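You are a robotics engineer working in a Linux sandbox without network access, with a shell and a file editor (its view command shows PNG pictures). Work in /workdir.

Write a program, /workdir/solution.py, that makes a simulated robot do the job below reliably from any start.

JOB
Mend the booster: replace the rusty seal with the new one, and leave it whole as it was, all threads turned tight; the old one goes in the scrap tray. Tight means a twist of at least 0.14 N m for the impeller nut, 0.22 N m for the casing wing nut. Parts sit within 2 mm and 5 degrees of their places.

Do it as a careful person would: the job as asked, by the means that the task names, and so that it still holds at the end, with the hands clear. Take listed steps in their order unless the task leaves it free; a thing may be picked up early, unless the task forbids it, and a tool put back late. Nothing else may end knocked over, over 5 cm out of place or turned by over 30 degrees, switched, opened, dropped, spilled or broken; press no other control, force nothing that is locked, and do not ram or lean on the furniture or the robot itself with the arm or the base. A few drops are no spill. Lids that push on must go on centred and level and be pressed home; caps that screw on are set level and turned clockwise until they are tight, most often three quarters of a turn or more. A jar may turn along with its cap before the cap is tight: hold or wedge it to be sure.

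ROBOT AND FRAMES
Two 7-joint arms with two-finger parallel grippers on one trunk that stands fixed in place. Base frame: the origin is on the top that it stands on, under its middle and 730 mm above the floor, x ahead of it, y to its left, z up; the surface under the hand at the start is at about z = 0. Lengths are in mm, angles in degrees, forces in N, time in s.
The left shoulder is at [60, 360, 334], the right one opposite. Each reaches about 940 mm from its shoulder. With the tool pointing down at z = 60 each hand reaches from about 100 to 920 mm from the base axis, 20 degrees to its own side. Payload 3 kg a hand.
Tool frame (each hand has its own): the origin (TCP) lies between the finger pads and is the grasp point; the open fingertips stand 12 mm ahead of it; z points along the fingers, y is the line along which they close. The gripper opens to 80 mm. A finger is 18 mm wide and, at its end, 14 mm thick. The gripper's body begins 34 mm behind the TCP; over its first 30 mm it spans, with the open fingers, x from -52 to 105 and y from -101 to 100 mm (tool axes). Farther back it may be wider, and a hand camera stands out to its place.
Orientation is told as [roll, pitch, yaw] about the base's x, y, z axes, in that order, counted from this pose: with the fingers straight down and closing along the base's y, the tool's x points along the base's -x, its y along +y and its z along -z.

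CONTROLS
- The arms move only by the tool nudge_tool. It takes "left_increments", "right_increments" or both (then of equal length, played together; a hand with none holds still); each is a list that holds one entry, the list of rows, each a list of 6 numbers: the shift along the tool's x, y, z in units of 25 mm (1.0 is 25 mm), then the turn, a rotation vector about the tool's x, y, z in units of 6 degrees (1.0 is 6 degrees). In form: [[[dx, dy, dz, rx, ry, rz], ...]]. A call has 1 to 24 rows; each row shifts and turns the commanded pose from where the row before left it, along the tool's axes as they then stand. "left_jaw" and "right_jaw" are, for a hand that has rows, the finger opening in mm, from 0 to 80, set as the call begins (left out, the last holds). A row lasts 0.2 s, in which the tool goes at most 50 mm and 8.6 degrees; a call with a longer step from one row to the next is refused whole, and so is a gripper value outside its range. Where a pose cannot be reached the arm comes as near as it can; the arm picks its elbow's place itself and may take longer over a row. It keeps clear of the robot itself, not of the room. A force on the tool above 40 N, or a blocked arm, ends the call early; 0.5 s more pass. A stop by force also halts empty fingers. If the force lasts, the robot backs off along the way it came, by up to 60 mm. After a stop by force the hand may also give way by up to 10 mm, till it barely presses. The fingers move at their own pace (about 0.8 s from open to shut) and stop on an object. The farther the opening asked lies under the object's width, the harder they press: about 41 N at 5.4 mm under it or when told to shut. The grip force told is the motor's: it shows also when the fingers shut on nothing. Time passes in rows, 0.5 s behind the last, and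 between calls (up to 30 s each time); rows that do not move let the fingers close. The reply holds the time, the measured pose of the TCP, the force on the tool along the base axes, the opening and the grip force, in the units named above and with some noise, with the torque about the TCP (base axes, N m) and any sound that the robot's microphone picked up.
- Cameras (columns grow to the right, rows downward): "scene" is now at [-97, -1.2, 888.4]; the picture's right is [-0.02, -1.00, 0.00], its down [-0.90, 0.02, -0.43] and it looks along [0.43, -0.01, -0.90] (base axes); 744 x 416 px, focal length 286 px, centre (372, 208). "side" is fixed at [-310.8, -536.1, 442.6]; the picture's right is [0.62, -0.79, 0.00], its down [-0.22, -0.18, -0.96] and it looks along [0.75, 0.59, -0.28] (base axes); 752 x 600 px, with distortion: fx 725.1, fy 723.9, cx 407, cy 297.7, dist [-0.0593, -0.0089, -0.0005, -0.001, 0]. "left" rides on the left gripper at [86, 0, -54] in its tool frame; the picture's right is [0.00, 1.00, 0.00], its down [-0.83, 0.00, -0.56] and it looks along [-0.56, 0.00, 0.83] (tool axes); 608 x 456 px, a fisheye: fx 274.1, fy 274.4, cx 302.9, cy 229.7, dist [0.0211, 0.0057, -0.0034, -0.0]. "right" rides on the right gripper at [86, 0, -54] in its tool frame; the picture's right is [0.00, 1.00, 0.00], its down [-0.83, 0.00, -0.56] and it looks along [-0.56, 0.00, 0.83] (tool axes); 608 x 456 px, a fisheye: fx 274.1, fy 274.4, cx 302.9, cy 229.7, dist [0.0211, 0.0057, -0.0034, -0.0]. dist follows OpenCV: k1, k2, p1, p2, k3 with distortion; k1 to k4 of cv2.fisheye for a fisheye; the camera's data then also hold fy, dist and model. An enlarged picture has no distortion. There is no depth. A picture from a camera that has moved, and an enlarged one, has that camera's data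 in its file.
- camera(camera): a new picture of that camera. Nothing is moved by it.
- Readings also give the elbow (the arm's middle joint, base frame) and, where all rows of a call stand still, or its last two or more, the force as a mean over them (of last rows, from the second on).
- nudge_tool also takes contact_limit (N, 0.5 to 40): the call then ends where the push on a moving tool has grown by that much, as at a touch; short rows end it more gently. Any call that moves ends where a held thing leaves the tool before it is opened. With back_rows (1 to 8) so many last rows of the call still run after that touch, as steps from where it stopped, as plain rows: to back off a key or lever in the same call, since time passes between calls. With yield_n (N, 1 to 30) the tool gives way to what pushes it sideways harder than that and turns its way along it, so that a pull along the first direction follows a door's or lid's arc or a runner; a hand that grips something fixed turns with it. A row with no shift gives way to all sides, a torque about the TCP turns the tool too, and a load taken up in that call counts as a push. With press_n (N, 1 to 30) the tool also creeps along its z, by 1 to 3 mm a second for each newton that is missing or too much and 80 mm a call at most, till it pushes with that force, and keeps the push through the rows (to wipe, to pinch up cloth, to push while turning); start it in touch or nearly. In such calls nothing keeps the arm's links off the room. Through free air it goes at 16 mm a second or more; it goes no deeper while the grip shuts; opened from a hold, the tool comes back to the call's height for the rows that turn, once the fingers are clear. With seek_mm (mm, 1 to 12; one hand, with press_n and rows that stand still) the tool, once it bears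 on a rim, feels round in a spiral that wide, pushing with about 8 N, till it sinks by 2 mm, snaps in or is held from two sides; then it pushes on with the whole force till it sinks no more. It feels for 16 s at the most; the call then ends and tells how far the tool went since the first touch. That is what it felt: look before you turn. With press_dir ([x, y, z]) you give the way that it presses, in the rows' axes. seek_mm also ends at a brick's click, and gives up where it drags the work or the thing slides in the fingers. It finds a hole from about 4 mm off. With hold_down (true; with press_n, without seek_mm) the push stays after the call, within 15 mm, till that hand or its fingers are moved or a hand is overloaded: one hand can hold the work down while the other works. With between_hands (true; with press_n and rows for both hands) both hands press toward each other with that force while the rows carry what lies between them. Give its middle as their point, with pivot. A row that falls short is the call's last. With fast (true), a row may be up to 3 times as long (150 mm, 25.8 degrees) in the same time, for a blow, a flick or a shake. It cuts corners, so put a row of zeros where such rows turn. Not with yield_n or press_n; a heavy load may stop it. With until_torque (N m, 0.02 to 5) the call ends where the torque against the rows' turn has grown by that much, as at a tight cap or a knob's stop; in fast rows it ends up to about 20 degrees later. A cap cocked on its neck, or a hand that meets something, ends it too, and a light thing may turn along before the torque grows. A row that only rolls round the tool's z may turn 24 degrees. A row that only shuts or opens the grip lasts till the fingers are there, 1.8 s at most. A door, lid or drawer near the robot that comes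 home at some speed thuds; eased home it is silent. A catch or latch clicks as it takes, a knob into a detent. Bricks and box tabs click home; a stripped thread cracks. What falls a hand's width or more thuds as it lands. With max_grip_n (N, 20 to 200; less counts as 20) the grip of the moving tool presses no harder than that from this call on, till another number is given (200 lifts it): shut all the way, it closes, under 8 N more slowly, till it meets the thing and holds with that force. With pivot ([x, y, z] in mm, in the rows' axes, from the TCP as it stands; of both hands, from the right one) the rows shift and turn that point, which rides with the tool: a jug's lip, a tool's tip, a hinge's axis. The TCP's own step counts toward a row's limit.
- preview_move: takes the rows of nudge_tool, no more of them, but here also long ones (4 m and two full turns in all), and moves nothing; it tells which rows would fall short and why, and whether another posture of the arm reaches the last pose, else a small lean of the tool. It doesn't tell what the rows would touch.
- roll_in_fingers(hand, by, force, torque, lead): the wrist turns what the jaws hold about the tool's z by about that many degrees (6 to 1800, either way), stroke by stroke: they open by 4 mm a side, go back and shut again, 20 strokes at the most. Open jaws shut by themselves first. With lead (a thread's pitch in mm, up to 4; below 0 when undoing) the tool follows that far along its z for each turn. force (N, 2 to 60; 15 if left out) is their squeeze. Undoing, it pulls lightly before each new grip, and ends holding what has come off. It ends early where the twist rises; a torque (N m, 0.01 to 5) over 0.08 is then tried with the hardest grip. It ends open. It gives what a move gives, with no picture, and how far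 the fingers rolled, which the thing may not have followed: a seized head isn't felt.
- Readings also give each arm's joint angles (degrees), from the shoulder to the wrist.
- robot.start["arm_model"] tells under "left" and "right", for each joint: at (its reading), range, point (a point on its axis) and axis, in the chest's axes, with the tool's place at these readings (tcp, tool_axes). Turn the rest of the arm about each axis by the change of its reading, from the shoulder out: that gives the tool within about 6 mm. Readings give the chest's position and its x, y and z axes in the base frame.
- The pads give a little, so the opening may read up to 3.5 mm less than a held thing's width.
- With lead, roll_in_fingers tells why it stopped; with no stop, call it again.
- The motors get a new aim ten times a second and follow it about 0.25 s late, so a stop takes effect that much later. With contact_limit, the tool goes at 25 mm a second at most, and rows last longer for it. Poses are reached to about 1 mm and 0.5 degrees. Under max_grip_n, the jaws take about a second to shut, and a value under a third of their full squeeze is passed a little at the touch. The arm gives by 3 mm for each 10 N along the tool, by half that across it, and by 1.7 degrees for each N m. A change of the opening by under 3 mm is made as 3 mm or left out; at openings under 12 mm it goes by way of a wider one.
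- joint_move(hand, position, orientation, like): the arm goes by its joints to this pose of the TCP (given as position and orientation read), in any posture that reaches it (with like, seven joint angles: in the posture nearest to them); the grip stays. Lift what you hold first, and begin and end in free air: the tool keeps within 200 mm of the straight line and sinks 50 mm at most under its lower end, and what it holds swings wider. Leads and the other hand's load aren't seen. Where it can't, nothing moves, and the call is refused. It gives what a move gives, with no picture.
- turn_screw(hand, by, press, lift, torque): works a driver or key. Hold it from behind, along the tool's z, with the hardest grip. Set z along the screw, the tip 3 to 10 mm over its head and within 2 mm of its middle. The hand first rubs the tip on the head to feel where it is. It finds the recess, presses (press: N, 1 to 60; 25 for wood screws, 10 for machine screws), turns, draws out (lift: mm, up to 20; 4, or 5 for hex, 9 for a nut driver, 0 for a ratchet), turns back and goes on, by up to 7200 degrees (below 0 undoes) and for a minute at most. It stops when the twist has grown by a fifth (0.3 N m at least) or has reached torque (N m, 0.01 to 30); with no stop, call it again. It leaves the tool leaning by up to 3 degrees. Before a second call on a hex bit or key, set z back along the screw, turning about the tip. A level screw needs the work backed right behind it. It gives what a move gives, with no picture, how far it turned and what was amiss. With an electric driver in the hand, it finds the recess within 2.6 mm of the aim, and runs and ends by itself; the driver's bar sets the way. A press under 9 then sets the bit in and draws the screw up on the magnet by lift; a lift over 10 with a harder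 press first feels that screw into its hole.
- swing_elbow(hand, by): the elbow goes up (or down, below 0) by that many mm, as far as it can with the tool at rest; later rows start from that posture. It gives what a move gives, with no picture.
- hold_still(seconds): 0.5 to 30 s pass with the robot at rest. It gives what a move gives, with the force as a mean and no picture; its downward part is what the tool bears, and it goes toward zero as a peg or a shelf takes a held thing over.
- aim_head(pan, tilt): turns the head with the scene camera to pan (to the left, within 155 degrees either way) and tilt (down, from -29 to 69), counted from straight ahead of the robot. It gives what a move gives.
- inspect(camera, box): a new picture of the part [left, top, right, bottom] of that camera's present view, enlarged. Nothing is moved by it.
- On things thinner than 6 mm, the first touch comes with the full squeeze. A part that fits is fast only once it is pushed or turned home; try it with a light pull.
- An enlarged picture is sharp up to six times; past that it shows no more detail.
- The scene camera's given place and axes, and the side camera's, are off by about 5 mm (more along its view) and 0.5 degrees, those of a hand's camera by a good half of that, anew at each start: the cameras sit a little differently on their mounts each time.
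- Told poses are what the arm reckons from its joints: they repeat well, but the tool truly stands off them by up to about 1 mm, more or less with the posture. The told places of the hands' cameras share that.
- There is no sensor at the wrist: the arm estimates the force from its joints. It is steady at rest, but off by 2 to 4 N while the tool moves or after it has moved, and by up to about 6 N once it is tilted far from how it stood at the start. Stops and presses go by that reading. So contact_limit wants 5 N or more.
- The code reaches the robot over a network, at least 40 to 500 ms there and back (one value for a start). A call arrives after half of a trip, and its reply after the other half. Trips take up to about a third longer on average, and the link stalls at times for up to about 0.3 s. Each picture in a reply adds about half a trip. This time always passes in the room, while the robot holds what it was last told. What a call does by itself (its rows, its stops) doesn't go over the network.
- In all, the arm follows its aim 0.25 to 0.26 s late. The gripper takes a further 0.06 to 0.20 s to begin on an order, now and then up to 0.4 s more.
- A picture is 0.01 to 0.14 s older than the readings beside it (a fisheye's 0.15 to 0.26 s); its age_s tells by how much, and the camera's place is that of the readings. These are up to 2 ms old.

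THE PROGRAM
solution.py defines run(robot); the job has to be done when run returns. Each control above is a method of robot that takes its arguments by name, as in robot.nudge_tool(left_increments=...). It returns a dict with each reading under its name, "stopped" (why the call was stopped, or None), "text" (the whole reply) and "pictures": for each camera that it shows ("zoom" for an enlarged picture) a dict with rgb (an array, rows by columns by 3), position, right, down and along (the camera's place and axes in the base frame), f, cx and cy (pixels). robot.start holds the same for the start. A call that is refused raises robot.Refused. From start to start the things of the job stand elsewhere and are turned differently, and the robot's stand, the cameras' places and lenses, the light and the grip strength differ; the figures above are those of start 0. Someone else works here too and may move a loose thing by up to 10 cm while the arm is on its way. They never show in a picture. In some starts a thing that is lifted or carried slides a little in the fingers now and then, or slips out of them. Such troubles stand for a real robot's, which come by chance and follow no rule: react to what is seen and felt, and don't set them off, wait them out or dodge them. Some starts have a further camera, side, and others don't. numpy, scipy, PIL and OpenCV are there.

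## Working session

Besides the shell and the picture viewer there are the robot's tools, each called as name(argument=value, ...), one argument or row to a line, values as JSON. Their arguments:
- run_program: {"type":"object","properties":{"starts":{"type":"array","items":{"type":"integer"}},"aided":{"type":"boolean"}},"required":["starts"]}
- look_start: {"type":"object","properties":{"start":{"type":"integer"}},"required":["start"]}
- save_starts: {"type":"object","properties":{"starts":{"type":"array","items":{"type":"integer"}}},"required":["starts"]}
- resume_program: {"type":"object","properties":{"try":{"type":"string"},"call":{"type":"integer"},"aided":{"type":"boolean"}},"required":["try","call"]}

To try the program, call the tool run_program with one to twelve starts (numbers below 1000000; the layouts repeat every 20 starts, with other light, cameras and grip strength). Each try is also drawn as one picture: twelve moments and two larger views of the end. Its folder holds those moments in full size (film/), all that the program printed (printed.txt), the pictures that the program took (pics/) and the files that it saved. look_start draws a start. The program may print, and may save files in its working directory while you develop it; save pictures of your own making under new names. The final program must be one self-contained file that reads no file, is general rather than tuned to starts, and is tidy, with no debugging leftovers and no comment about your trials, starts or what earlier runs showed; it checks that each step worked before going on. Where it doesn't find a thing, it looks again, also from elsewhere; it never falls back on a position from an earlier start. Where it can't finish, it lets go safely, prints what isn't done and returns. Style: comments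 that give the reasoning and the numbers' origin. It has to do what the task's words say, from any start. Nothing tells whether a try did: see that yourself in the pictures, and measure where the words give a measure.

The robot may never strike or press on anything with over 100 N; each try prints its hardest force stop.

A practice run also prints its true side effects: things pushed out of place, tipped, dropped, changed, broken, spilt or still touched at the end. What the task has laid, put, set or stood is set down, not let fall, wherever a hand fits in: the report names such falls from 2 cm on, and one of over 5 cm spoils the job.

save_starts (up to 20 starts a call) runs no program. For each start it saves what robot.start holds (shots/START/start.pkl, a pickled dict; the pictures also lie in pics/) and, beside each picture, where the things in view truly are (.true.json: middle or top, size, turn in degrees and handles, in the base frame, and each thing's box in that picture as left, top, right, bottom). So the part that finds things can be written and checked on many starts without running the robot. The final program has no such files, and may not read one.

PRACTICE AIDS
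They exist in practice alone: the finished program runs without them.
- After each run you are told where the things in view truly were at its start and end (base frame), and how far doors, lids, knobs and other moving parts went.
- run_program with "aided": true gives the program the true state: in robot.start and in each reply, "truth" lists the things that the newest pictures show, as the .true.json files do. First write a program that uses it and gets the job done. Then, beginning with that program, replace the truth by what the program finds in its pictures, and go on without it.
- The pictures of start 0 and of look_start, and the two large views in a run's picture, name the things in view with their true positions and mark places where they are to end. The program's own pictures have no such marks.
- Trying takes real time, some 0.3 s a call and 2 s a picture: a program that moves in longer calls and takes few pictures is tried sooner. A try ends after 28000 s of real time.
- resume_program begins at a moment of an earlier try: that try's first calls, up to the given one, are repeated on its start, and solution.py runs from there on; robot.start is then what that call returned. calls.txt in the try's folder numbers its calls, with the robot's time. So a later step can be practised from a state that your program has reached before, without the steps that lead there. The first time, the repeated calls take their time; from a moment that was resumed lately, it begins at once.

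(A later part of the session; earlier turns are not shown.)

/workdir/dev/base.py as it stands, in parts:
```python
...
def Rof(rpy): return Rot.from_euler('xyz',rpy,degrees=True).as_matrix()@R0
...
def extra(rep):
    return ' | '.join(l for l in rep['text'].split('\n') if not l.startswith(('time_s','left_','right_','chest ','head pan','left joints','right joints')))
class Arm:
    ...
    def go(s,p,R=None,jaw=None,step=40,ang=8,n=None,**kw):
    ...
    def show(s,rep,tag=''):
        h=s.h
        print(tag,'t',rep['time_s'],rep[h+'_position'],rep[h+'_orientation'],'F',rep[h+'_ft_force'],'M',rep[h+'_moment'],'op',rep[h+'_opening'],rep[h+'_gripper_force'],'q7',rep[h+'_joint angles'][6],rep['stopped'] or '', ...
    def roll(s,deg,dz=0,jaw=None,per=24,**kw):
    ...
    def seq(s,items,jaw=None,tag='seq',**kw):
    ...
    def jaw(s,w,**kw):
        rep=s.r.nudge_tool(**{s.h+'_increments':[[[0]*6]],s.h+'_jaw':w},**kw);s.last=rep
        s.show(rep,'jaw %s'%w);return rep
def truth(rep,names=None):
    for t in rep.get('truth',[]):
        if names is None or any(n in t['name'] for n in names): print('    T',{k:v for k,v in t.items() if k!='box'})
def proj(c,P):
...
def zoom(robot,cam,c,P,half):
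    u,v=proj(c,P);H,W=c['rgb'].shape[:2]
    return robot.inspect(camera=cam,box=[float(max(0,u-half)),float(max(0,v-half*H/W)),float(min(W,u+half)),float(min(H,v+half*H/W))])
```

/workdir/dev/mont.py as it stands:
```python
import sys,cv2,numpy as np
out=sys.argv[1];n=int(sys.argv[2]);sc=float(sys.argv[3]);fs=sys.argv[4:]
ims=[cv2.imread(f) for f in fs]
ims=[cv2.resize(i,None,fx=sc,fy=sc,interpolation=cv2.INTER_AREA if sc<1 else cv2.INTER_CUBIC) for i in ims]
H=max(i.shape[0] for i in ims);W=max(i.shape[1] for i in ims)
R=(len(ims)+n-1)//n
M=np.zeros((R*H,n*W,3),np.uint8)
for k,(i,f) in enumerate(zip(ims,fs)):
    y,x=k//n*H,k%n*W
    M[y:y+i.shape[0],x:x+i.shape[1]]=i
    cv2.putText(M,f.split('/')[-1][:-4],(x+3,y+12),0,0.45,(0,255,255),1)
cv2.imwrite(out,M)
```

```bash
cd /workdir; D=$(ls -d runs/* | tail -1); grep -vE "^seq" $D/printed.txt | cut -c1-170 | sed -e "s/'//g" -e 's/, size.*yaw/ yaw/'; ls $D/pics | grep png | tr '\n' ' '
```

```text
go [ 400 -100  380] t 1.9 [398.8, -99.7, 380.2] [0.1, -0.1, 30.0] F [2.2, 1.7, 0.6] M [-0.03, 0.17, 0.01] op 80.2 0.1 q7 2.7  
go [255. -18. 200.] t 4.6 [254.4, -18.0, 199.7] [-0.1, 0.1, 90.1] F [0.4, 0.8, 1.1] M [-0.04, 0.14, 0.05] op 29.6 0.0 q7 -35.2  
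go [255.  -18.  145.5] t 6.3 [254.5, -18.2, 145.2] [-0.1, 0.1, 90.0] F [0.3, 1.1, 0.9] M [-0.07, 0.08, 0.18] op 29.6 0.0 q7 -32.2  
jaw 0 t 7.6 [254.9, -17.3, 145.5] [-0.1, 0.0, 90.0] F [1.9, 2.0, 0.4] M [-0.03, 0.1, 0.14] op 14.4 36.1 q7 -32.1  
turn0 t 17.4 [255.2, -18.3, 146.3] [0.0, 0.1, 150.4] F [0.3, 0.3, 4.6] M [-0.15, -0.06, 0.07] op 14.4 37.5 q7 -93.1  
pull t 19.2 [255.2, -18.3, 146.3] [0.0, 0.0, 150.2] F [1.0, 2.2, -5.1] M [-0.11, -0.09, 0.13] op 14.4 36.8 q7 -92.9  
    T {name: casing wing nut, centre: [255.0, 98.0, 137.0] yaw: -90.0, tilt: 0, foot_top_z: [127.0, 146.0]}
    T {name: casing wing nut, centre: [255.0, -18.0, 137.0] yaw: 128.0, tilt: 0, foot_top_z: [128.0, 147.0]}
turn1 t 29.2 [255.0, -17.9, 145.6] [0.1, 0.1, 150.0] F [0.8, 1.5, 1.7] M [-0.11, 0.15, 0.18] op 14.4 37.1 q7 -93.3  
pull t 31.0 [254.9, -18.0, 145.6] [0.1, 0.0, 149.9] F [2.3, 3.7, -6.4] M [-0.05, 0.11, 0.17] op 14.4 37.1 q7 -93.3  
turn2 t 40.2 [255.4, -18.2, 145.7] [0.0, 0.1, 150.0] F [0.0, 0.1, 1.2] M [-0.01, -0.05, 0.03] op 14.4 37.4 q7 -94.1  
pull t 42.1 [255.3, -18.2, 145.7] [0.0, 0.1, 149.8] F [3.8, 2.0, -4.9] M [-0.03, -0.09, 0.03] op 14.4 36.7 q7 -93.9  
turn3 t 51.3 [255.2, -18.1, 146.2] [0.1, 0.1, 150.4] F [-0.5, 0.1, 4.3] M [-0.07, 0.04, -0.03] op 14.4 36.9 q7 -95.5  
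pull t 53.2 [255.2, -18.1, 146.2] [0.1, 0.1, 150.1] F [0.5, 2.1, -5.1] M [-0.08, 0.02, 0.0] op 14.4 36.9 q7 -95.3  
    T {name: casing wing nut, centre: [255.0, 98.0, 137.0] yaw: -90.0, tilt: 0, foot_top_z: [127.0, 146.0]}
    T {name: casing wing nut, centre: [255.0, -18.0, 139.0] yaw: -52.0, tilt: 0, foot_top_z: [129.0, 149.0]}
turn4 t 63.4 [255.1, -18.0, 145.6] [0.0, -0.1, 150.3] F [0.1, 1.8, 0.7] M [-0.13, 0.0, 0.17] op 14.4 37.1 q7 -96.3  
pull t 65.2 [255.0, -18.1, 145.7] [0.0, -0.1, 150.1] F [1.9, 4.2, -8.5] M [-0.1, -0.06, 0.15] op 14.4 37.0 q7 -96.2  
turn5 t 74.5 [255.2, -17.9, 146.0] [0.0, -0.1, 150.4] F [0.5, -0.2, 5.0] M [-0.12, 0.14, 0.2] op 14.4 37.6 q7 -97.6  
pull t 76.3 [254.9, -18.1, 146.1] [0.0, -0.1, 150.0] F [1.9, 2.0, -5.2] M [-0.13, 0.15, 0.2] op 14.4 36.6 q7 -97.2  
turn6 t 85.6 [254.9, -17.9, 145.9] [0.0, -0.1, 150.2] F [-1.2, -2.1, 5.7] M [-0.14, 0.01, 0.1] op 14.4 37.0 q7 -99.5  
pull t 87.4 [254.9, -17.9, 145.9] [-0.1, -0.1, 150.0] F [2.0, 2.9, -1.0] M [-0.08, -0.04, 0.1] op 14.4 37.4 q7 -99.3  
    T {name: casing wing nut, centre: [255.0, 98.0, 137.0] yaw: -90.0, tilt: 0, foot_top_z: [127.0, 146.0]}
    T {name: casing wing nut, centre: [255.0, -18.0, 140.0] yaw: 128.0, tilt: 0, foot_top_z: [131.0, 150.0]}
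turn7 t 97.1 [255.0, -17.9, 145.9] [-0.1, -0.1, 150.4] F [-0.8, -0.1, 4.4] M [-0.13, -0.09, 0.16] op 14.4 36.8 q7 -101.2  
pull t 99.0 [255.0, -17.9, 145.9] [-0.1, -0.1, 150.2] F [1.7, 3.6, -6.0] M [-0.13, -0.12, 0.19] op 14.4 36.7 q7 -101.0  
turn8 t 108.2 [255.0, -17.8, 146.0] [0.0, -0.1, 150.3] F [-1.8, -1.4, 5.8] M [-0.05, 0.19, -0.02] op 14.4 37.2 q7 -103.0  
pull t 110.0 [254.9, -17.8, 146.0] [-0.1, -0.1, 150.0] F [2.1, 3.5, -5.8] M [-0.05, 0.14, 0.04] op 14.4 37.1 q7 -102.9  
turn9 t 119.3 [255.2, -17.8, 163.1] [0.0, 0.7, 149.8] F [0.6, 0.8, 5.6] M [-0.14, -0.05, 0.15] op 0.0 25.5 q7 -104.8  stops so far: 1, the hardest at 56 N
pull t 121.2 [255.0, -16.5, 165.4] [0.1, 0.6, 149.3] F [1.1, 1.4, 0.2] M [-0.24, 0.13, 0.12] op 0.0 25.5 q7 -104.4  stops so far: 1, the hardest at 56 N
    T {name: casing wing nut, centre: [255.0, 98.0, 137.0] yaw: -90.0, tilt: 0, foot_top_z: [127.0, 146.0]}
    T {name: casing wing nut, centre: [255.0, -18.0, 142.0] yaw: -132.0, tilt: 0, foot_top_z: [132.0, 151.0]}
go [255.8 -16.7 206. ] t 123.2 [255.4, -17.1, 205.2] [0.1, 0.6, 149.3] F [1.4, 1.7, 0.1] M [-0.18, 0.21, 0.08] op 0.0 25.5 q7 -107.8  stops so far: 1, the hardest at 56 N
    T {name: casing wing nut, centre: [255.0, 98.0, 137.0] yaw: -90.0, tilt: 0, foot_top_z: [127.0, 146.0]}
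    T {name: casing wing nut, centre: [255.0, -18.0, 142.0] yaw: -132.0, tilt: 0, foot_top_z: [132.0, 151.0]}
go [370 -80 200] t 126.2 [370.0, -79.9, 198.7] [0.1, -0.5, 90.0] F [-1.3, 1.0, 0.4] M [-0.12, -0.01, 0.1] op 0.0 26.2 q7 -65.9  stops so far: 1, the hardest at 56 N
go [370 -80  30] t 128.5 [369.7, -78.5, 28.5] [0.0, -0.5, 90.3] F [-0.2, -0.1, 1.6] M [0.0, -0.05, 0.13] op 0.0 25.6 q7 -10.7  stops so far: 1, the hardest at 56 N
go [370 -80   8] t 130.3 [369.8, -78.3, 12.9] [0.0, -0.4, 90.3] F [-0.4, 0.7, 1.0] M [-0.09, -0.01, 0.0] op 9.9 0.1 q7 -7.5 stopped in row 5 (right hand): the force on th
jaw 30 t 131.8 [369.8, -78.2, 12.4] [0.0, -0.4, 90.3] F [-0.8, 0.8, 1.0] M [-0.02, 0.02, 0.05] op 30.0 0.1 q7 -7.6  stops so far: 2, the hardest at 56 N
go [370 -80 200] t 133.8 [369.5, -80.6, 199.4] [0.0, -0.6, 90.3] F [0.4, 1.2, -0.6] M [-0.06, 0.07, -0.03] op 30.0 0.1 q7 -67.7  stops so far: 2, the hardest at 56 N
go [255.  98. 200.] t 135.9 [255.2, 97.8, 199.8] [-0.1, -0.1, 90.1] F [0.3, -1.3, 1.2] M [0.13, -0.01, 0.1] op 30.0 0.0 q7 -40.7  stops so far: 2, the hardest at 56 N
go [255.   98.  145.5] t 137.6 [255.0, 97.4, 144.9] [0.0, -0.2, 90.1] F [0.0, 0.4, 2.7] M [-0.09, -0.07, 0.07] op 30.0 0.1 q7 -47.8  stops so far: 2, the hardest at 56 N
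jaw 0 t 139.0 [255.0, 97.5, 145.1] [-0.1, -0.3, 90.1] F [0.7, 0.5, 2.4] M [-0.04, -0.12, 0.04] op 14.4 36.7 q7 -47.8  stops so far: 2, the hardest at 56 N
turn0 t 148.4 [253.6, 98.9, 146.1] [0.0, -0.1, 150.0] F [-2.1, 1.1, 4.0] M [0.01, 0.05, 0.08] op 14.4 37.1 q7 -99.9  stops so far: 2, the hardest at 56 N
pull t 150.2 [253.5, 98.8, 146.1] [0.0, -0.1, 150.1] F [0.5, 6.2, -5.8] M [0.04, 0.08, 0.1] op 14.4 36.5 q7 -99.9  stops so far: 2, the hardest at 56 N
    T {name: casing wing nut, centre: [255.0, 98.0, 137.0] yaw: 149.0, tilt: 0, foot_top_z: [128.0, 147.0]}
    T {name: casing wing nut, centre: [255.0, -18.0, 142.0] yaw: -132.0, tilt: 0, foot_top_z: [132.0, 151.0]}
turn1 t 160.0 [254.3, 98.8, 146.0] [-0.1, -0.1, 150.4] F [-2.0, 2.5, 2.7] M [0.0, 0.21, 0.16] op 14.4 36.3 q7 -99.8  stops so far: 2, the hardest at 56 N
pull t 161.9 [254.3, 98.8, 146.0] [-0.1, -0.1, 150.4] F [0.0, 6.6, -6.6] M [0.02, 0.22, 0.14] op 14.4 37.0 q7 -99.8  stops so far: 2, the hardest at 56 N
turn2 t 171.3 [254.7, 98.2, 145.8] [-0.1, -0.2, 150.3] F [2.1, 3.7, 1.5] M [-0.05, 0.16, 0.14] op 14.4 36.8 q7 -100.0  stops so far: 2, the hardest at 56 N
pull t 173.2 [254.7, 98.2, 145.8] [-0.1, -0.3, 150.3] F [0.9, 5.8, -4.1] M [-0.01, 0.18, 0.09] op 14.4 37.3 q7 -100.1  stops so far: 2, the hardest at 56 N
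turn3 t 182.2 [254.1, 98.8, 145.7] [0.0, -0.1, 150.3] F [-0.2, 0.8, 1.6] M [0.25, 0.09, 0.06] op 14.4 37.1 q7 -99.3  stops so far: 2, the hardest at 56 N
pull t 184.0 [254.0, 98.7, 145.7] [-0.1, 0.0, 150.3] F [1.6, 4.8, -6.0] M [0.15, 0.11, 0.12] op 14.4 37.0 q7 -99.2  stops so far: 2, the hardest at 56 N
    T {name: casing wing nut, centre: [255.0, 98.0, 139.0] yaw: -31.0, tilt: 0, foot_top_z: [129.0, 149.0]}
    T {name: casing wing nut, centre: [255.0, -18.0, 142.0] yaw: -132.0, tilt: 0, foot_top_z: [132.0, 151.0]}
turn4 t 194.1 [254.4, 98.5, 145.9] [-0.1, -0.3, 150.2] F [-2.1, 3.7, 3.9] M [-0.11, 0.16, 0.1] op 14.4 36.5 q7 -98.3  stops so far: 2, the hardest at 56 N
pull t 196.0 [254.3, 98.5, 145.9] [-0.1, -0.3, 150.2] F [-0.3, 7.2, -5.0] M [-0.03, 0.18, 0.1] op 14.4 37.5 q7 -98.3  stops so far: 2, the hardest at 56 N
turn5 t 205.8 [254.3, 98.9, 146.4] [-0.1, 0.0, 150.2] F [-1.3, 1.4, 4.6] M [-0.02, 0.02, 0.08] op 14.4 37.3 q7 -97.1  stops so far: 2, the hardest at 56 N
pull t 207.7 [254.3, 98.9, 146.4] [-0.1, 0.1, 150.2] F [0.5, 5.2, -4.5] M [0.03, 0.01, 0.06] op 14.4 36.2 q7 -97.1  stops so far: 2, the hardest at 56 N
turn6 t 216.8 [254.3, 98.8, 145.9] [-0.1, -0.3, 150.0] F [-0.7, 1.8, 1.1] M [0.1, 0.22, 0.07] op 14.8 36.8 q7 -97.2  stops so far: 2, the hardest at 56 N
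pull t 218.7 [254.3, 98.8, 145.9] [-0.1, -0.4, 150.1] F [0.5, 4.7, -5.1] M [0.15, 0.24, 0.07] op 14.8 37.1 q7 -97.2  stops so far: 2, the hardest at 56 N
    T {name: casing wing nut, centre: [255.0, 98.0, 140.0] yaw: 149.0, tilt: 0, foot_top_z: [131.0, 150.0]}
    T {name: casing wing nut, centre: [255.0, -18.0, 142.0] yaw: -132.0, tilt: 0, foot_top_z: [132.0, 151.0]}
turn7 t 228.3 [254.1, 98.5, 145.4] [-0.1, -0.4, 150.3] F [-1.4, 3.3, 0.8] M [-0.02, 0.17, 0.1] op 14.8 36.4 q7 -95.5  stops so far: 2, the hardest at 56 N
pull t 230.2 [254.1, 98.5, 145.4] [-0.1, -0.4, 150.3] F [0.6, 7.2, -7.9] M [0.05, 0.16, 0.12] op 14.8 37.1 q7 -95.6  stops so far: 2, the hardest at 56 N
turn8 t 239.1 [254.6, 98.4, 146.1] [0.0, -0.3, 150.5] F [-2.0, 2.9, 2.8] M [0.01, 0.18, 0.07] op 14.8 36.7 q7 -94.1  stops so far: 2, the hardest at 56 N
pull t 241.0 [254.6, 98.4, 146.1] [-0.1, -0.3, 150.6] F [-0.4, 6.4, -5.6] M [0.09, 0.18, 0.06] op 14.8 36.8 q7 -94.1  stops so far: 2, the hardest at 56 N
turn9 t 250.6 [254.4, 98.5, 146.0] [0.0, -0.2, 150.3] F [-2.3, 2.9, 4.1] M [-0.1, 0.06, 0.14] op 14.8 36.6 q7 -92.4  stops so far: 2, the hardest at 56 N
pull t 252.4 [254.3, 98.5, 146.0] [0.0, -0.2, 150.3] F [-0.4, 5.8, -4.6] M [-0.04, 0.04, 0.14] op 14.8 37.0 q7 -93.4  stops so far: 2, the hardest at 56 N
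    T {name: casing wing nut, centre: [255.0, 98.0, 142.0] yaw: -43.0, tilt: 0, foot_top_z: [132.0, 152.0]}
    T {name: casing wing nut, centre: [255.0, -18.0, 142.0] yaw: -132.0, tilt: 0, foot_top_z: [132.0, 151.0]}
turn10 t 262.1 [256.9, 98.0, 164.3] [-0.4, 0.0, 149.8] F [2.4, -1.2, 3.0] M [0.06, 0.18, 0.12] op 0.0 28.8 q7 -90.6  stops so far: 3, the hardest at 60 N
pull t 264.0 [256.8, 97.9, 166.2] [-0.4, -0.1, 149.3] F [2.2, -0.3, -0.8] M [0.01, 0.25, 0.01] op 0.0 28.7 q7 -90.1  stops so far: 3, the hardest at 60 N
turn11 t 273.5 [256.0, 98.4, 164.0] [-0.1, -0.4, 149.8] F [-0.6, 2.5, 2.3] M [-0.03, 0.17, 0.05] op 0.0 27.7 q7 -89.7  stops so far: 3, the hardest at 60 N
pull t 275.4 [256.4, 98.2, 166.1] [-0.1, -0.4, 149.3] F [0.4, 1.0, -1.1] M [-0.1, 0.09, 0.07] op 0.0 28.0 q7 -90.0  stops so far: 3, the hardest at 60 N
    T {name: casing wing nut, centre: [255.0, 98.0, 142.0] yaw: 111.0, tilt: 0, foot_top_z: [133.0, 152.0]}
    T {name: casing wing nut, centre: [255.0, -18.0, 142.0] yaw: -132.0, tilt: 0, foot_top_z: [132.0, 151.0]}
go [256.5  97.9 207.5] t 277.4 [256.3, 98.1, 205.9] [-0.1, -0.4, 149.4] F [1.0, 1.9, -1.8] M [-0.14, 0.1, 0.02] op 0.0 27.8 q7 -85.2  stops so far: 3, the hardest at 60 N
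    T {name: casing wing nut, centre: [255.0, 98.0, 142.0] yaw: 111.0, tilt: 0, foot_top_z: [133.0, 152.0]}
    T {name: casing wing nut, centre: [255.0, -18.0, 142.0] yaw: -132.0, tilt: 0, foot_top_z: [132.0, 151.0]}
go [370 -30 200] t 280.4 [370.2, -30.1, 198.8] [-0.1, -0.2, 90.4] F [-0.5, 1.7, 0.6] M [-0.22, 0.02, -0.05] op 0.0 27.9 q7 -37.4  stops so far: 3, the hardest at 60 N
go [370 -30  30] t 282.2 [370.6, -29.3, 28.3] [0.1, -0.1, 90.1] F [-0.3, -0.5, 1.9] M [0.05, -0.09, -0.04] op 0.0 28.0 q7 -77.0  stops so far: 3, the hardest at 60 N
go [370 -30   8] t 284.1 [370.2, -29.2, 12.6] [0.0, -0.1, 90.2] F [-0.5, 0.6, 1.7] M [-0.05, -0.01, 0.11] op 0.0 0.1 q7 -83.2 stopped in row 5 (right hand): the force on 
jaw 30 t 285.6 [370.3, -29.4, 12.6] [0.0, -0.1, 90.2] F [-0.8, 0.0, 0.1] M [-0.03, -0.11, 0.09] op 30.0 0.0 q7 -83.2  stops so far: 4, the hardest at 60 N
go [370 -30 200] t 287.6 [370.8, -30.1, 199.4] [0.0, -0.1, 90.1] F [0.9, 0.3, 0.1] M [-0.04, 0.16, 0.0] op 30.0 0.0 q7 -29.9  stops so far: 4, the hardest at 60 N
go [255.  40. 200.] t 289.3 [255.3, 40.5, 200.2] [-0.1, 0.0, 90.0] F [1.7, -0.9, 0.7] M [0.23, 0.12, 0.07] op 55.1 0.1 q7 -15.2  stops so far: 4, the hardest at 60 N
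    T {name: new seal, centre: [253.0, 170.0, 8.0] yaw: -162.0, tilt: 0, foot_top_z: [0.0, 16.0]}
    T {name: blue booster casing, centre: [244.0, 40.0, 116.0] yaw: -90.0, tilt: 0, foot_top_z: [82.0, 150.0]}
    T {name: impeller nut, centre: [255.0, 40.0, 125.0] yaw: -90.0, tilt: 0, foot_top_z: [119.0, 132.0]}
    T {name: casing wing nut, centre: [255.0, 98.0, 142.0] yaw: 111.0, tilt: 0, foot_top_z: [133.0, 152.0]}
    T {name: casing wing nut, centre: [255.0, -18.0, 142.0] yaw: -132.0, tilt: 0, foot_top_z: [132.0, 151.0]}
    T {name: scrap tray, top: [253.0, -102.0, 4.0] yaw: 93.0}
    T {name: scrap tray, centre: [253.0, -102.0, 13.0] yaw: 93.0, tilt: 0, foot_top_z: [0.0, 26.0]}
    T {name: booster pump leaflet, centre: [546.0, -22.0, 133.0] yaw: -89.0, tilt: 0, foot_top_z: [0.0, 265.0]}
go [255.  40. 146.] t 291.5 [255.7, 40.1, 146.4] [0.1, -0.1, 90.1] F [0.4, 0.7, 1.8] M [-0.07, 0.13, 0.07] op 55.1 0.1 q7 -34.4  stops so far: 4, the hardest at 60 N
jaw 0 t 293.0 [255.3, 40.1, 146.3] [0.0, -0.1, 90.1] F [0.1, 0.5, 1.8] M [-0.1, -0.01, 0.06] op 37.6 37.0 q7 -34.2  stops so far: 4, the hardest at 60 N
go [255.  40. 156.] t 294.6 [254.9, 39.0, 151.9] [-0.1, 0.0, 90.1] F [4.6, 4.8, -16.7] M [-0.09, 0.14, -0.02] op 37.6 37.0 q7 -31.0  stops so far: 4, the hardest at 60 N
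go [255.  40. 216.] t 296.1 [255.6, 39.8, 189.0] [0.0, -0.2, 90.1] F [0.2, 1.3, -0.9] M [-0.03, 0.1, -0.03] op 0.0 29.2 q7 -15.7 stopped in row 4 (right hand): the held t
    T {name: new seal, centre: [253.0, 170.0, 8.0] yaw: -162.0, tilt: 0, foot_top_z: [0.0, 16.0]}
    T {name: blue booster casing, centre: [243.0, 40.0, 116.0] yaw: -90.0, tilt: 0, foot_top_z: [82.0, 150.0]}
    T {name: impeller nut, centre: [255.0, 40.0, 125.0] yaw: -90.0, tilt: 0, foot_top_z: [119.0, 132.0]}
    T {name: casing wing nut, centre: [255.0, 98.0, 142.0] yaw: 111.0, tilt: 0, foot_top_z: [133.0, 152.0]}
    T {name: casing wing nut, centre: [255.0, -18.0, 142.0] yaw: -132.0, tilt: 0, foot_top_z: [132.0, 151.0]}
    T {name: scrap tray, top: [253.0, -102.0, 4.0] yaw: 93.0}
    T {name: scrap tray, centre: [253.0, -102.0, 13.0] yaw: 93.0, tilt: 0, foot_top_z: [0.0, 26.0]}
    T {name: booster pump leaflet, centre: [546.0, -22.0, 133.0] yaw: -89.0, tilt: 0, foot_top_z: [0.0, 265.0]}
go [ 150 -100  230] t 299.1 [150.2, -99.7, 230.1] [-0.2, -0.4, 90.0] F [1.9, 1.7, 0.6] M [-0.16, 0.28, -0.02] op 0.0 28.6 q7 7.6  stops so far: 4, the hardest at 60 N
go [ 150 -100   90] t 300.3 [149.8, -100.1, 167.5] [0.1, 0.0, 90.1] F [0.3, 1.4, 1.3] M [-0.11, 0.01, 0.04] op 0.0 28.5 q7 17.1  right hand out of reach, approached as fa
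go [ 150 -100   55] t 301.4 [149.7, -100.2, 167.2] [0.1, -0.1, 90.1] F [0.6, 1.2, 1.1] M [-0.08, 0.15, 0.06] op 0.0 28.7 q7 17.1  right hand out of reach, approached as f
jaw 60 t 303.0 [149.7, -100.2, 167.1] [0.1, -0.1, 90.1] F [0.6, 1.1, 1.1] M [-0.07, 0.13, 0.06] op 59.7 0.0 q7 17.2  stops so far: 4, the hardest at 60 N
go [ 150 -100  220] t 304.9 [149.2, -100.1, 332.3] [0.0, -0.3, 90.1] F [0.3, -1.2, -0.6] M [0.16, 0.05, 0.0] op 59.7 0.0 q7 13.7  stops so far: 4, the hardest at 60 N
go [255.  40. 180.] t 308.2 [255.1, 39.7, 292.1] [0.0, 0.0, -0.2] F [-1.3, -0.4, 1.4] M [0.02, -0.15, 0.06] op 79.8 0.1 q7 79.0  stops so far: 4, the hardest at 60 N
    T {name: new seal, centre: [253.0, 170.0, 8.0] yaw: -162.0, tilt: 0, foot_top_z: [0.0, 16.0]}
    T {name: blue booster casing, centre: [243.0, 40.0, 116.0] yaw: -90.0, tilt: 0, foot_top_z: [82.0, 150.0]}
    T {name: impeller nut, centre: [255.0, 40.0, 125.0] yaw: -90.0, tilt: 0, foot_top_z: [119.0, 132.0]}
    T {name: casing wing nut, centre: [255.0, 98.0, 142.0] yaw: 111.0, tilt: 0, foot_top_z: [133.0, 152.0]}
    T {name: casing wing nut, centre: [255.0, -18.0, 142.0] yaw: -132.0, tilt: 0, foot_top_z: [132.0, 151.0]}
    T {name: scrap tray, top: [253.0, -102.0, 4.0] yaw: 93.0}
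    T {name: scrap tray, centre: [253.0, -102.0, 13.0] yaw: 93.0, tilt: 0, foot_top_z: [0.0, 26.0]}
    T {name: booster pump leaflet, centre: [546.0, -22.0, 133.0] yaw: -89.0, tilt: 0, foot_top_z: [0.0, 265.0]}
000_left.png 000_right.png 000_scene.png 000_side.png 013_zoom.png 032_zoom.png 051_zoom.png 067_zoom.png 070_zoom.png 087_zoom.png 103_zoom.png 119_zoom.png 135_zoom.png 144_zoom.png 146_zoom.png 154_zoom.png 159_zoom.png 160_right.png 168_zoom.png 169_zoom.png 
```

```bash
cd /workdir; P=runs/004_start9/pics; python3 dev/mont.py /tmp/m.png 2 0.9 $P/051_zoom.png $P/067_zoom.png $P/070_zoom.png $P/154_zoom.png; grep "held t" runs/004_start9/printed.txt | cut -c130-; grep "force on th" runs/004_start9/printed.txt | cut -c130-
```

```text
stopped in row 4 (right hand): the held thing left the tool; the commanded pose is now the measured one stops so far: 4, the hardest at 60 N | stopped in row 4 (right hand): the held thing left the tool; the commanded pose is now the measured one
w 15 (right hand): the force on the tool passed its limit at 56 N (the readings are from after the stop); the commanded pose is now the measured one stops so far: 1, the hardest at 56 N | stopped in row 15 (right hand): the force on the tool passed its limit at 56 N (the readings are from after the stop); the commanded pose is now the measured one
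ed in row 5 (right hand): the force on the tool passed its limit at 40 N (the readings are from after the stop); the commanded pose is now the measured one stops so far: 2, the hardest at 56 N | stopped in row 5 (right hand): the force on the tool passed its limit at 40 N (the readings are from after the stop); the commanded pose is now the measured one
 (right hand): the force on the tool passed its limit at 60 N (the readings are from after the stop); the commanded pose is now the measured one stops so far: 3, the hardest at 60 N | stopped in row 15 (right hand): the force on the tool passed its limit at 60 N (the readings are from after the stop); the commanded pose is now the measured one
pped in row 5 (right hand): the force on the tool passed its limit at 40 N (the readings are from after the stop); the commanded pose is now the measured one stops so far: 4, the hardest at 60 N | stopped in row 5 (right hand): the force on the tool passed its limit at 40 N (the readings are from after the stop); the commanded pose is now the measured one
```

View /tmp/m.png

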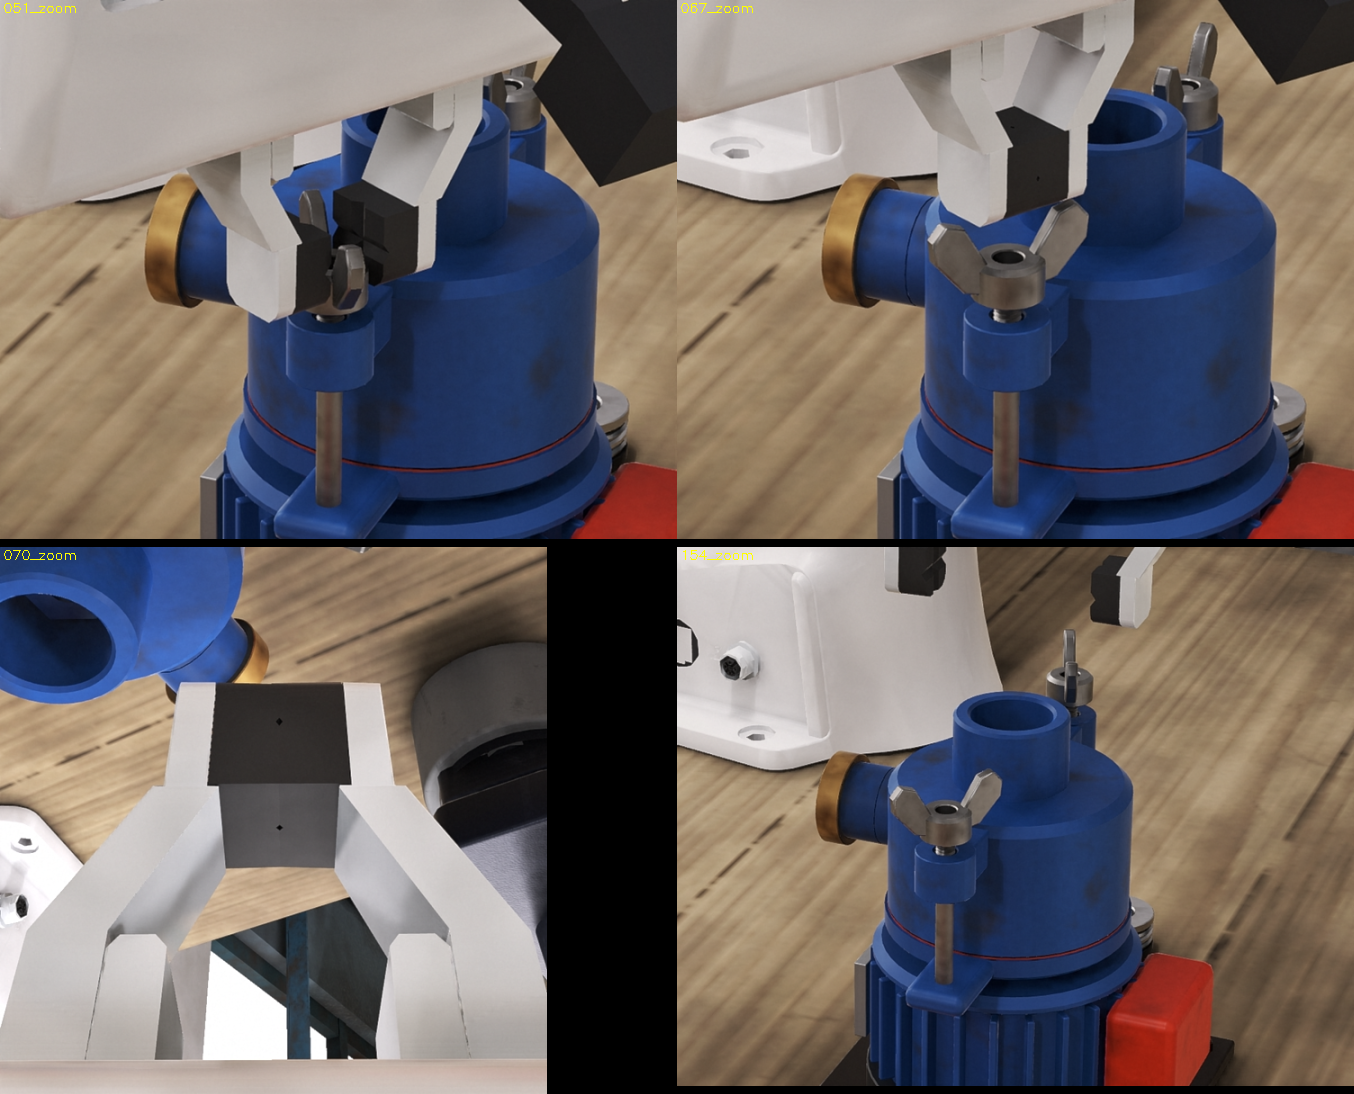

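```bash
cd /workdir; python3 - <<'E'
s=open('dev/base.py').read()
s=s.replace("'right joints')))","'right joints','stops so far','stopped in')))")
s=s.replace("rep['stopped'] or ''","(rep['stopped'] or '')[:95]")
s=s.replace("print('    T',{k:v for k,v in t.items() if k!='box'})","print('    T',t['name'],t.get('centre') or t.get('top'),t['size'],'yaw',t['yaw'],'tilt',t.get('tilt'),t.get('foot_top_z'))")
s+='''
def unwing(A,xy):
    A.go([*xy,190],Rof([0,0,90]),jaw=30)
    A.go([*xy,145.5],step=15)
    A.seq([('w',5),('r',105,0.3)],jaw=0,max_grip_n=40)
    foot=127.25;back=205
    for k in range(24):
        z=max(145.5,foot+13.5); up=foot+36
        A.seq([('w',1),('z',up-A.p[2],2),('r',-back,0),('z',z-up,3)],jaw=28)
        r=A.seq([('w',4),('r',back if k else 205,0.5),('z',3,1),('w',1)],jaw=0,tag='turn%d'%k)
        foot+=back/360; back=180
        if r['right_position'][2]>A.p[2]-1.3: print('off at',foot);return
def place(A,xy,z,jaw):
    A.go([*xy,A.p[2]]); A.go([*xy,z+6]); A.go([*xy,z-3],step=1.5,contact_limit=6)
    p=A.p.copy()
    A.jaw(jaw); A.go([*xy,200]); return p
'''
open('dev/base.py','w').write(s)
E
cat dev/base.py > solution.py; cat >> solution.py <<'E'
def run(robot):
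    A=Arm(robot,'right'); side=robot.start['pictures']['side']
    w=[t['centre'] for t in robot.start['truth'] if 'wing' in t['name']]
    C=np.mean(w,0)*[1,1,0]
    A.go([400,-100,380],Rof([0,0,30]))
    for sy,park in((-58,[370,-200]),(58,[370,-250])):
        unwing(A,C[:2]+[0,sy])
        r=zoom(robot,'side',side,C+[0,sy,135],63);truth(r,['wing'])
        A.go(A.p+[0,0,40],step=15)
        r=robot.inspect(camera='right',box=[220,250,380,410]);truth(r,['wing'])
        A.go(A.p,Rof([0,0,90]))
        place(A,park,13.5,30)
    A.go(C+[0,0,200],Rof([0,0,90]),jaw=55)
    A.go(C+[0,0,146],step=15)
    A.jaw(0,max_grip_n=80)
    A.go(A.p+[0,0,10],step=3)
    A.go(A.p+[0,0,65],step=10)
    r=zoom(robot,'side',side,C+[0,0,130],100);truth(r,['casing'])
    r=robot.camera(camera='right')
    place(A,[420,-340],64,60)
    A.go(C+[0,0,200],Rof([0,0,0]),jaw=80)
    A.go(C+[0,0,170])
    r=zoom(robot,'side',side,C+[0,0,105],63);truth(r)
    r=robot.inspect(camera='right',box=[200,130,400,330]);truth(r)
    A.go(C+[0,0,134],jaw=35,step=15)
    r=robot.roll_in_fingers(hand='right',by=-1800,force=25,lead=-1.25);A.show(r,'rif');print(r['text'])
    r=zoom(robot,'side',side,C+[0,0,105],63);truth(r)
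E
```

```text
(no output)
```

run_program(
  starts=[9,19],
  aided=true,
)

```text
start 9: the program ran to its end; ended at 211 s after 60 calls; force stops 2, the hardest at 40 N; side effects: none; picture: runs/005_start9/film.png
truly, at the start (base frame, mm): new seal middle [253.0, 170.0, 8.0], turned -162.0 degrees; blue booster casing middle [244.0, 40.0, 116.0], turned -90.0 degrees; impeller nut middle [255.0, 40.0, 125.0], turned -90.0 degrees; casing wing nut middle [255.0, 98.0, 137.0], turned -90.0 degrees; casing wing nut middle [255.0, -18.0, 137.0], turned -90.0 degrees; scrap tray top [253.0, -102.0, 4.0], turned 93.0 degrees; booster pump leaflet middle [546.0, -22.0, 133.0], turned -89.0 degrees
truly, at the end (base frame, mm): new seal middle [253.0, 170.0, 8.0], turned -162.0 degrees; blue booster casing middle [244.0, 39.0, 116.0], turned -89.0 degrees; casing wing nut middle [255.0, 98.0, 139.0], turned 14.0 degrees; casing wing nut middle [255.0, -18.0, 139.0], turned -46.0 degrees; scrap tray top [253.0, -102.0, 4.0], turned 93.0 degrees; scrap tray middle [253.0, -102.0, 13.0], turned 93.0 degrees; booster pump leaflet middle [546.0, -22.0, 133.0], turned -89.0 degrees
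 16.0]
    T blue booster casing [244.0, 40.0, 116.0] [135.0, 103.0, 68.0] yaw -90.0 tilt 0 [82.0, 150.0]
    T impeller nut [255.0, 40.0, 125.0] [19.0, 22.0, 13.0] yaw -90.0 tilt 0 [119.0, 132.0]
    T casing wing nut [255.0, 98.0, 139.0] [37.0, 16.0, 20.0] yaw 14.0 tilt 0 [129.0, 149.0]
    T casing wing nut [255.0, -18.0, 139.0] [37.0, 16.0, 20.0] yaw -52.0 tilt 0 [129.0, 149.0]
    T scrap tray [253.0, -102.0, 4.0] [100.0, 80.0] yaw 93.0 tilt None None
    T scrap tray [253.0, -102.0, 13.0] [110.0, 90.0, 26.0] yaw 93.0 tilt 0 [0.0, 26.0]
    T booster pump leaflet [546.0, -22.0, 133.0] [420.0, 193.0, 265.0] yaw -89.0 tilt 0 [0.0, 265.0]
go [255.  40. 134.] t 146.7 [255.7, 40.5, 139.5] [0.0, 0.0, 0.1] F [-1.3, -3.6, 17.7] M [0.0, 0.11, 0.23] op 38.0 18.8 q7 59.5  
rif t 210.2 [255.4, 41.3, 149.6] [0.0, 0.5, -111.3] F [1.0, -0.1, 0.6] M [0.1, 0.07, 0.07] op 57.4 0.1 q7 -190.5  fingers rolled: -791.0 | strokes: 6
time_s: 210.2
left_position: [495.8, 316.2, 338.4]
left_orientation: [0.0, 0.0, -0.1]
left_ft_force: [0.1, 0.0, -0.5]
left_mean force: [0.01, 0.01, -0.45]
left_moment: [0.08, -0.07, -0.03]
left_opening: 80.2
left_gripper_force: 0.1
left_joint angles: [3.9, -19.1, 1.7, 138.2, 0.6, 61.0, 5.1]
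left_elbow: [34.1, 359.2, 660.0]
right_position: [255.4, 41.3, 149.6]
right_orientation: [0.0, 0.5, -111.3]
right_ft_force: [1.0, -0.1, 0.6]
right_mean force: [1.01, -0.1, 0.61]
right_moment: [0.1, 0.07, 0.07]
right_opening: 57.4
right_gripper_force: 0.1
right_joint angles: [-51.5, -4.4, 116.6, 148.0, 8.1, 29.8, -190.5]
right_elbow: [80.1, -266.2, 646.0]
chest position: [0.0, 0.0, 333.9]
chest axes: [[1.0, 0.0, 0.0], [0.0, 1.0, 0.0], [0.0, 0.0, 1.0]]
head pan, tilt: [0.7, 66.2]
stops so far: 2, the hardest at 40 N
fingers rolled: -791.0
strokes: 6
    T new seal [253.0, 170.0, 8.0] [28.0, 28.0, 16.0] yaw -162.0 tilt 0 [0.0, 16.0]
    T blue booster casing [244.0, 39.0, 116.0] [135.0, 103.0, 68.0] yaw -89.0 tilt 0 [82.0, 150.0]
    T impeller nut [255.0, 40.0, 125.0] [19.0, 22.0, 13.0] yaw -90.0 tilt 0 [119.0, 132.0]
    T casing wing nut [255.0, 98.0, 139.0] [37.0, 16.0, 20.0] yaw 14.0 tilt 0 [129.0, 149.0]
    T casing wing nut [255.0, -18.0, 139.0] [37.0, 16.0, 20.0] yaw -46.0 tilt 0 [129.0, 149.0]
    T scrap tray [253.0, -102.0, 4.0] [100.0, 80.0] yaw 93.0 tilt None None
    T scrap tray [253.0, -102.0, 13.0] [110.0, 90.0, 26.0] yaw 93.0 tilt 0 [0.0, 26.0]
    T booster pump leaflet [546.0, -22.0, 133.0] [420.0, 193.0, 265.0] yaw -89.0 tilt 0 [0.0, 265.0]

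start 19: the program ran to its end; ended at 221 s after 66 calls; force stops 1, the hardest at 40 N; side effects: none; picture: runs/005_start19/film.png
truly, at the start (base frame, mm): new seal middle [406.0, 152.0, 8.0], turned -45.0 degrees; blue booster casing middle [294.0, 40.0, 116.0], turned -90.0 degrees; casing wing nut middle [305.0, 98.0, 137.0], turned -90.0 degrees; casing wing nut middle [305.0, -18.0, 137.0], turned -90.0 degrees; scrap tray top [339.0, -108.0, 4.0], turned 69.0 degrees; booster pump leaflet middle [563.0, 102.0, 133.0], turned -96.0 degrees
truly, at the end (base frame, mm): new seal middle [406.0, 152.0, 8.0], turned -45.0 degrees; blue booster casing middle [294.0, 40.0, 116.0], turned -89.0 degrees; impeller nut middle [305.0, 40.0, 125.0], turned -90.0 degrees; casing wing nut middle [305.0, 98.0, 141.0], turned -166.0 degrees; casing wing nut middle [305.0, -18.0, 139.0], turned 11.0 degrees; scrap tray top [339.0, -108.0, 4.0], turned 69.0 degrees; scrap tray middle [339.0, -108.0, 13.0], turned 69.0 degrees; booster pump leaflet middle [563.0, 102.0, 133.0], turned -96.0 degrees
   T impeller nut [305.0, 40.0, 125.0] [19.0, 22.0, 13.0] yaw -90.0 tilt 0 [119.0, 132.0]
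    T casing wing nut [305.0, 98.0, 141.0] [37.0, 16.0, 20.0] yaw -166.0 tilt 0 [131.0, 150.0]
    T casing wing nut [305.0, -18.0, 139.0] [37.0, 16.0, 20.0] yaw 11.0 tilt 0 [129.0, 149.0]
    T scrap tray [339.0, -108.0, 4.0] [100.0, 80.0] yaw 69.0 tilt None None
    T scrap tray [339.0, -108.0, 13.0] [110.0, 90.0, 26.0] yaw 69.0 tilt 0 [0.0, 26.0]
    T booster pump leaflet [563.0, 102.0, 133.0] [420.0, 193.0, 265.0] yaw -96.0 tilt 0 [0.0, 265.0]
go [305.  40. 134.] t 158.6 [305.0, 40.1, 143.6] [0.0, 0.0, -0.1] F [1.9, 0.0, 0.7] M [-0.11, 0.25, -0.04] op 37.8 20.4 q7 51.5 stopped in row 3 (right hand): the force on the tool passed its limit at 40 N (the readings are 
rif t 221.1 [305.9, 40.9, 150.7] [0.0, 0.2, -122.1] F [0.6, -0.4, -1.6] M [0.09, 0.03, -0.01] op 57.7 0.0 q7 -189.2  fingers rolled: -781.0 | strokes: 6
time_s: 221.1
left_position: [605.5, 265.6, 397.0]
left_orientation: [0.0, 0.1, 0.0]
left_ft_force: [0.3, 0.5, -0.3]
left_mean force: [0.27, 0.48, -0.38]
left_moment: [0.01, -0.01, -0.06]
left_opening: 80.0
left_gripper_force: 0.0
left_joint angles: [5.5, -1.2, 4.3, 110.2, 0.1, 71.0, 9.7]
left_elbow: [135.0, 347.2, 652.1]
right_position: [305.9, 40.9, 150.7]
right_orientation: [0.0, 0.2, -122.1]
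right_ft_force: [0.6, -0.4, -1.6]
right_mean force: [0.59, -0.41, -1.57]
right_moment: [0.09, 0.03, -0.01]
right_opening: 57.7
right_gripper_force: 0.0
right_joint angles: [-66.0, -9.0, 126.0, 143.0, 13.6, 32.2, -189.2]
right_elbow: [82.0, -244.1, 639.1]
chest position: [0.1, -0.0, 334.1]
chest axes: [[1.0, 0.0, 0.0], [0.0, 1.0, 0.0], [0.0, 0.0, 1.0]]
head pan, tilt: [-5.6, 63.5]
stops so far: 1, the hardest at 40 N
fingers rolled: -781.0
strokes: 6
    T new seal [406.0, 152.0, 8.0] [28.0, 28.0, 16.0] yaw -45.0 tilt 0 [0.0, 16.0]
    T blue booster casing [294.0, 40.0, 116.0] [135.0, 103.0, 68.0] yaw -89.0 tilt 0 [82.0, 150.0]
    T impeller nut [305.0, 40.0, 125.0] [19.0, 22.0, 13.0] yaw -90.0 tilt 0 [119.0, 132.0]
    T casing wing nut [305.0, 98.0, 141.0] [37.0, 16.0, 20.0] yaw -166.0 tilt 0 [131.0, 150.0]
    T casing wing nut [305.0, -18.0, 139.0] [37.0, 16.0, 20.0] yaw 11.0 tilt 0 [129.0, 149.0]
    T scrap tray [339.0, -108.0, 4.0] [100.0, 80.0] yaw 69.0 tilt None None
    T scrap tray [339.0, -108.0, 13.0] [110.0, 90.0, 26.0] yaw 69.0 tilt 0 [0.0, 26.0]
    T booster pump leaflet [563.0, 102.0, 133.0] [420.0, 193.0, 265.0] yaw -96.0 tilt 0 [0.0, 265.0]
```

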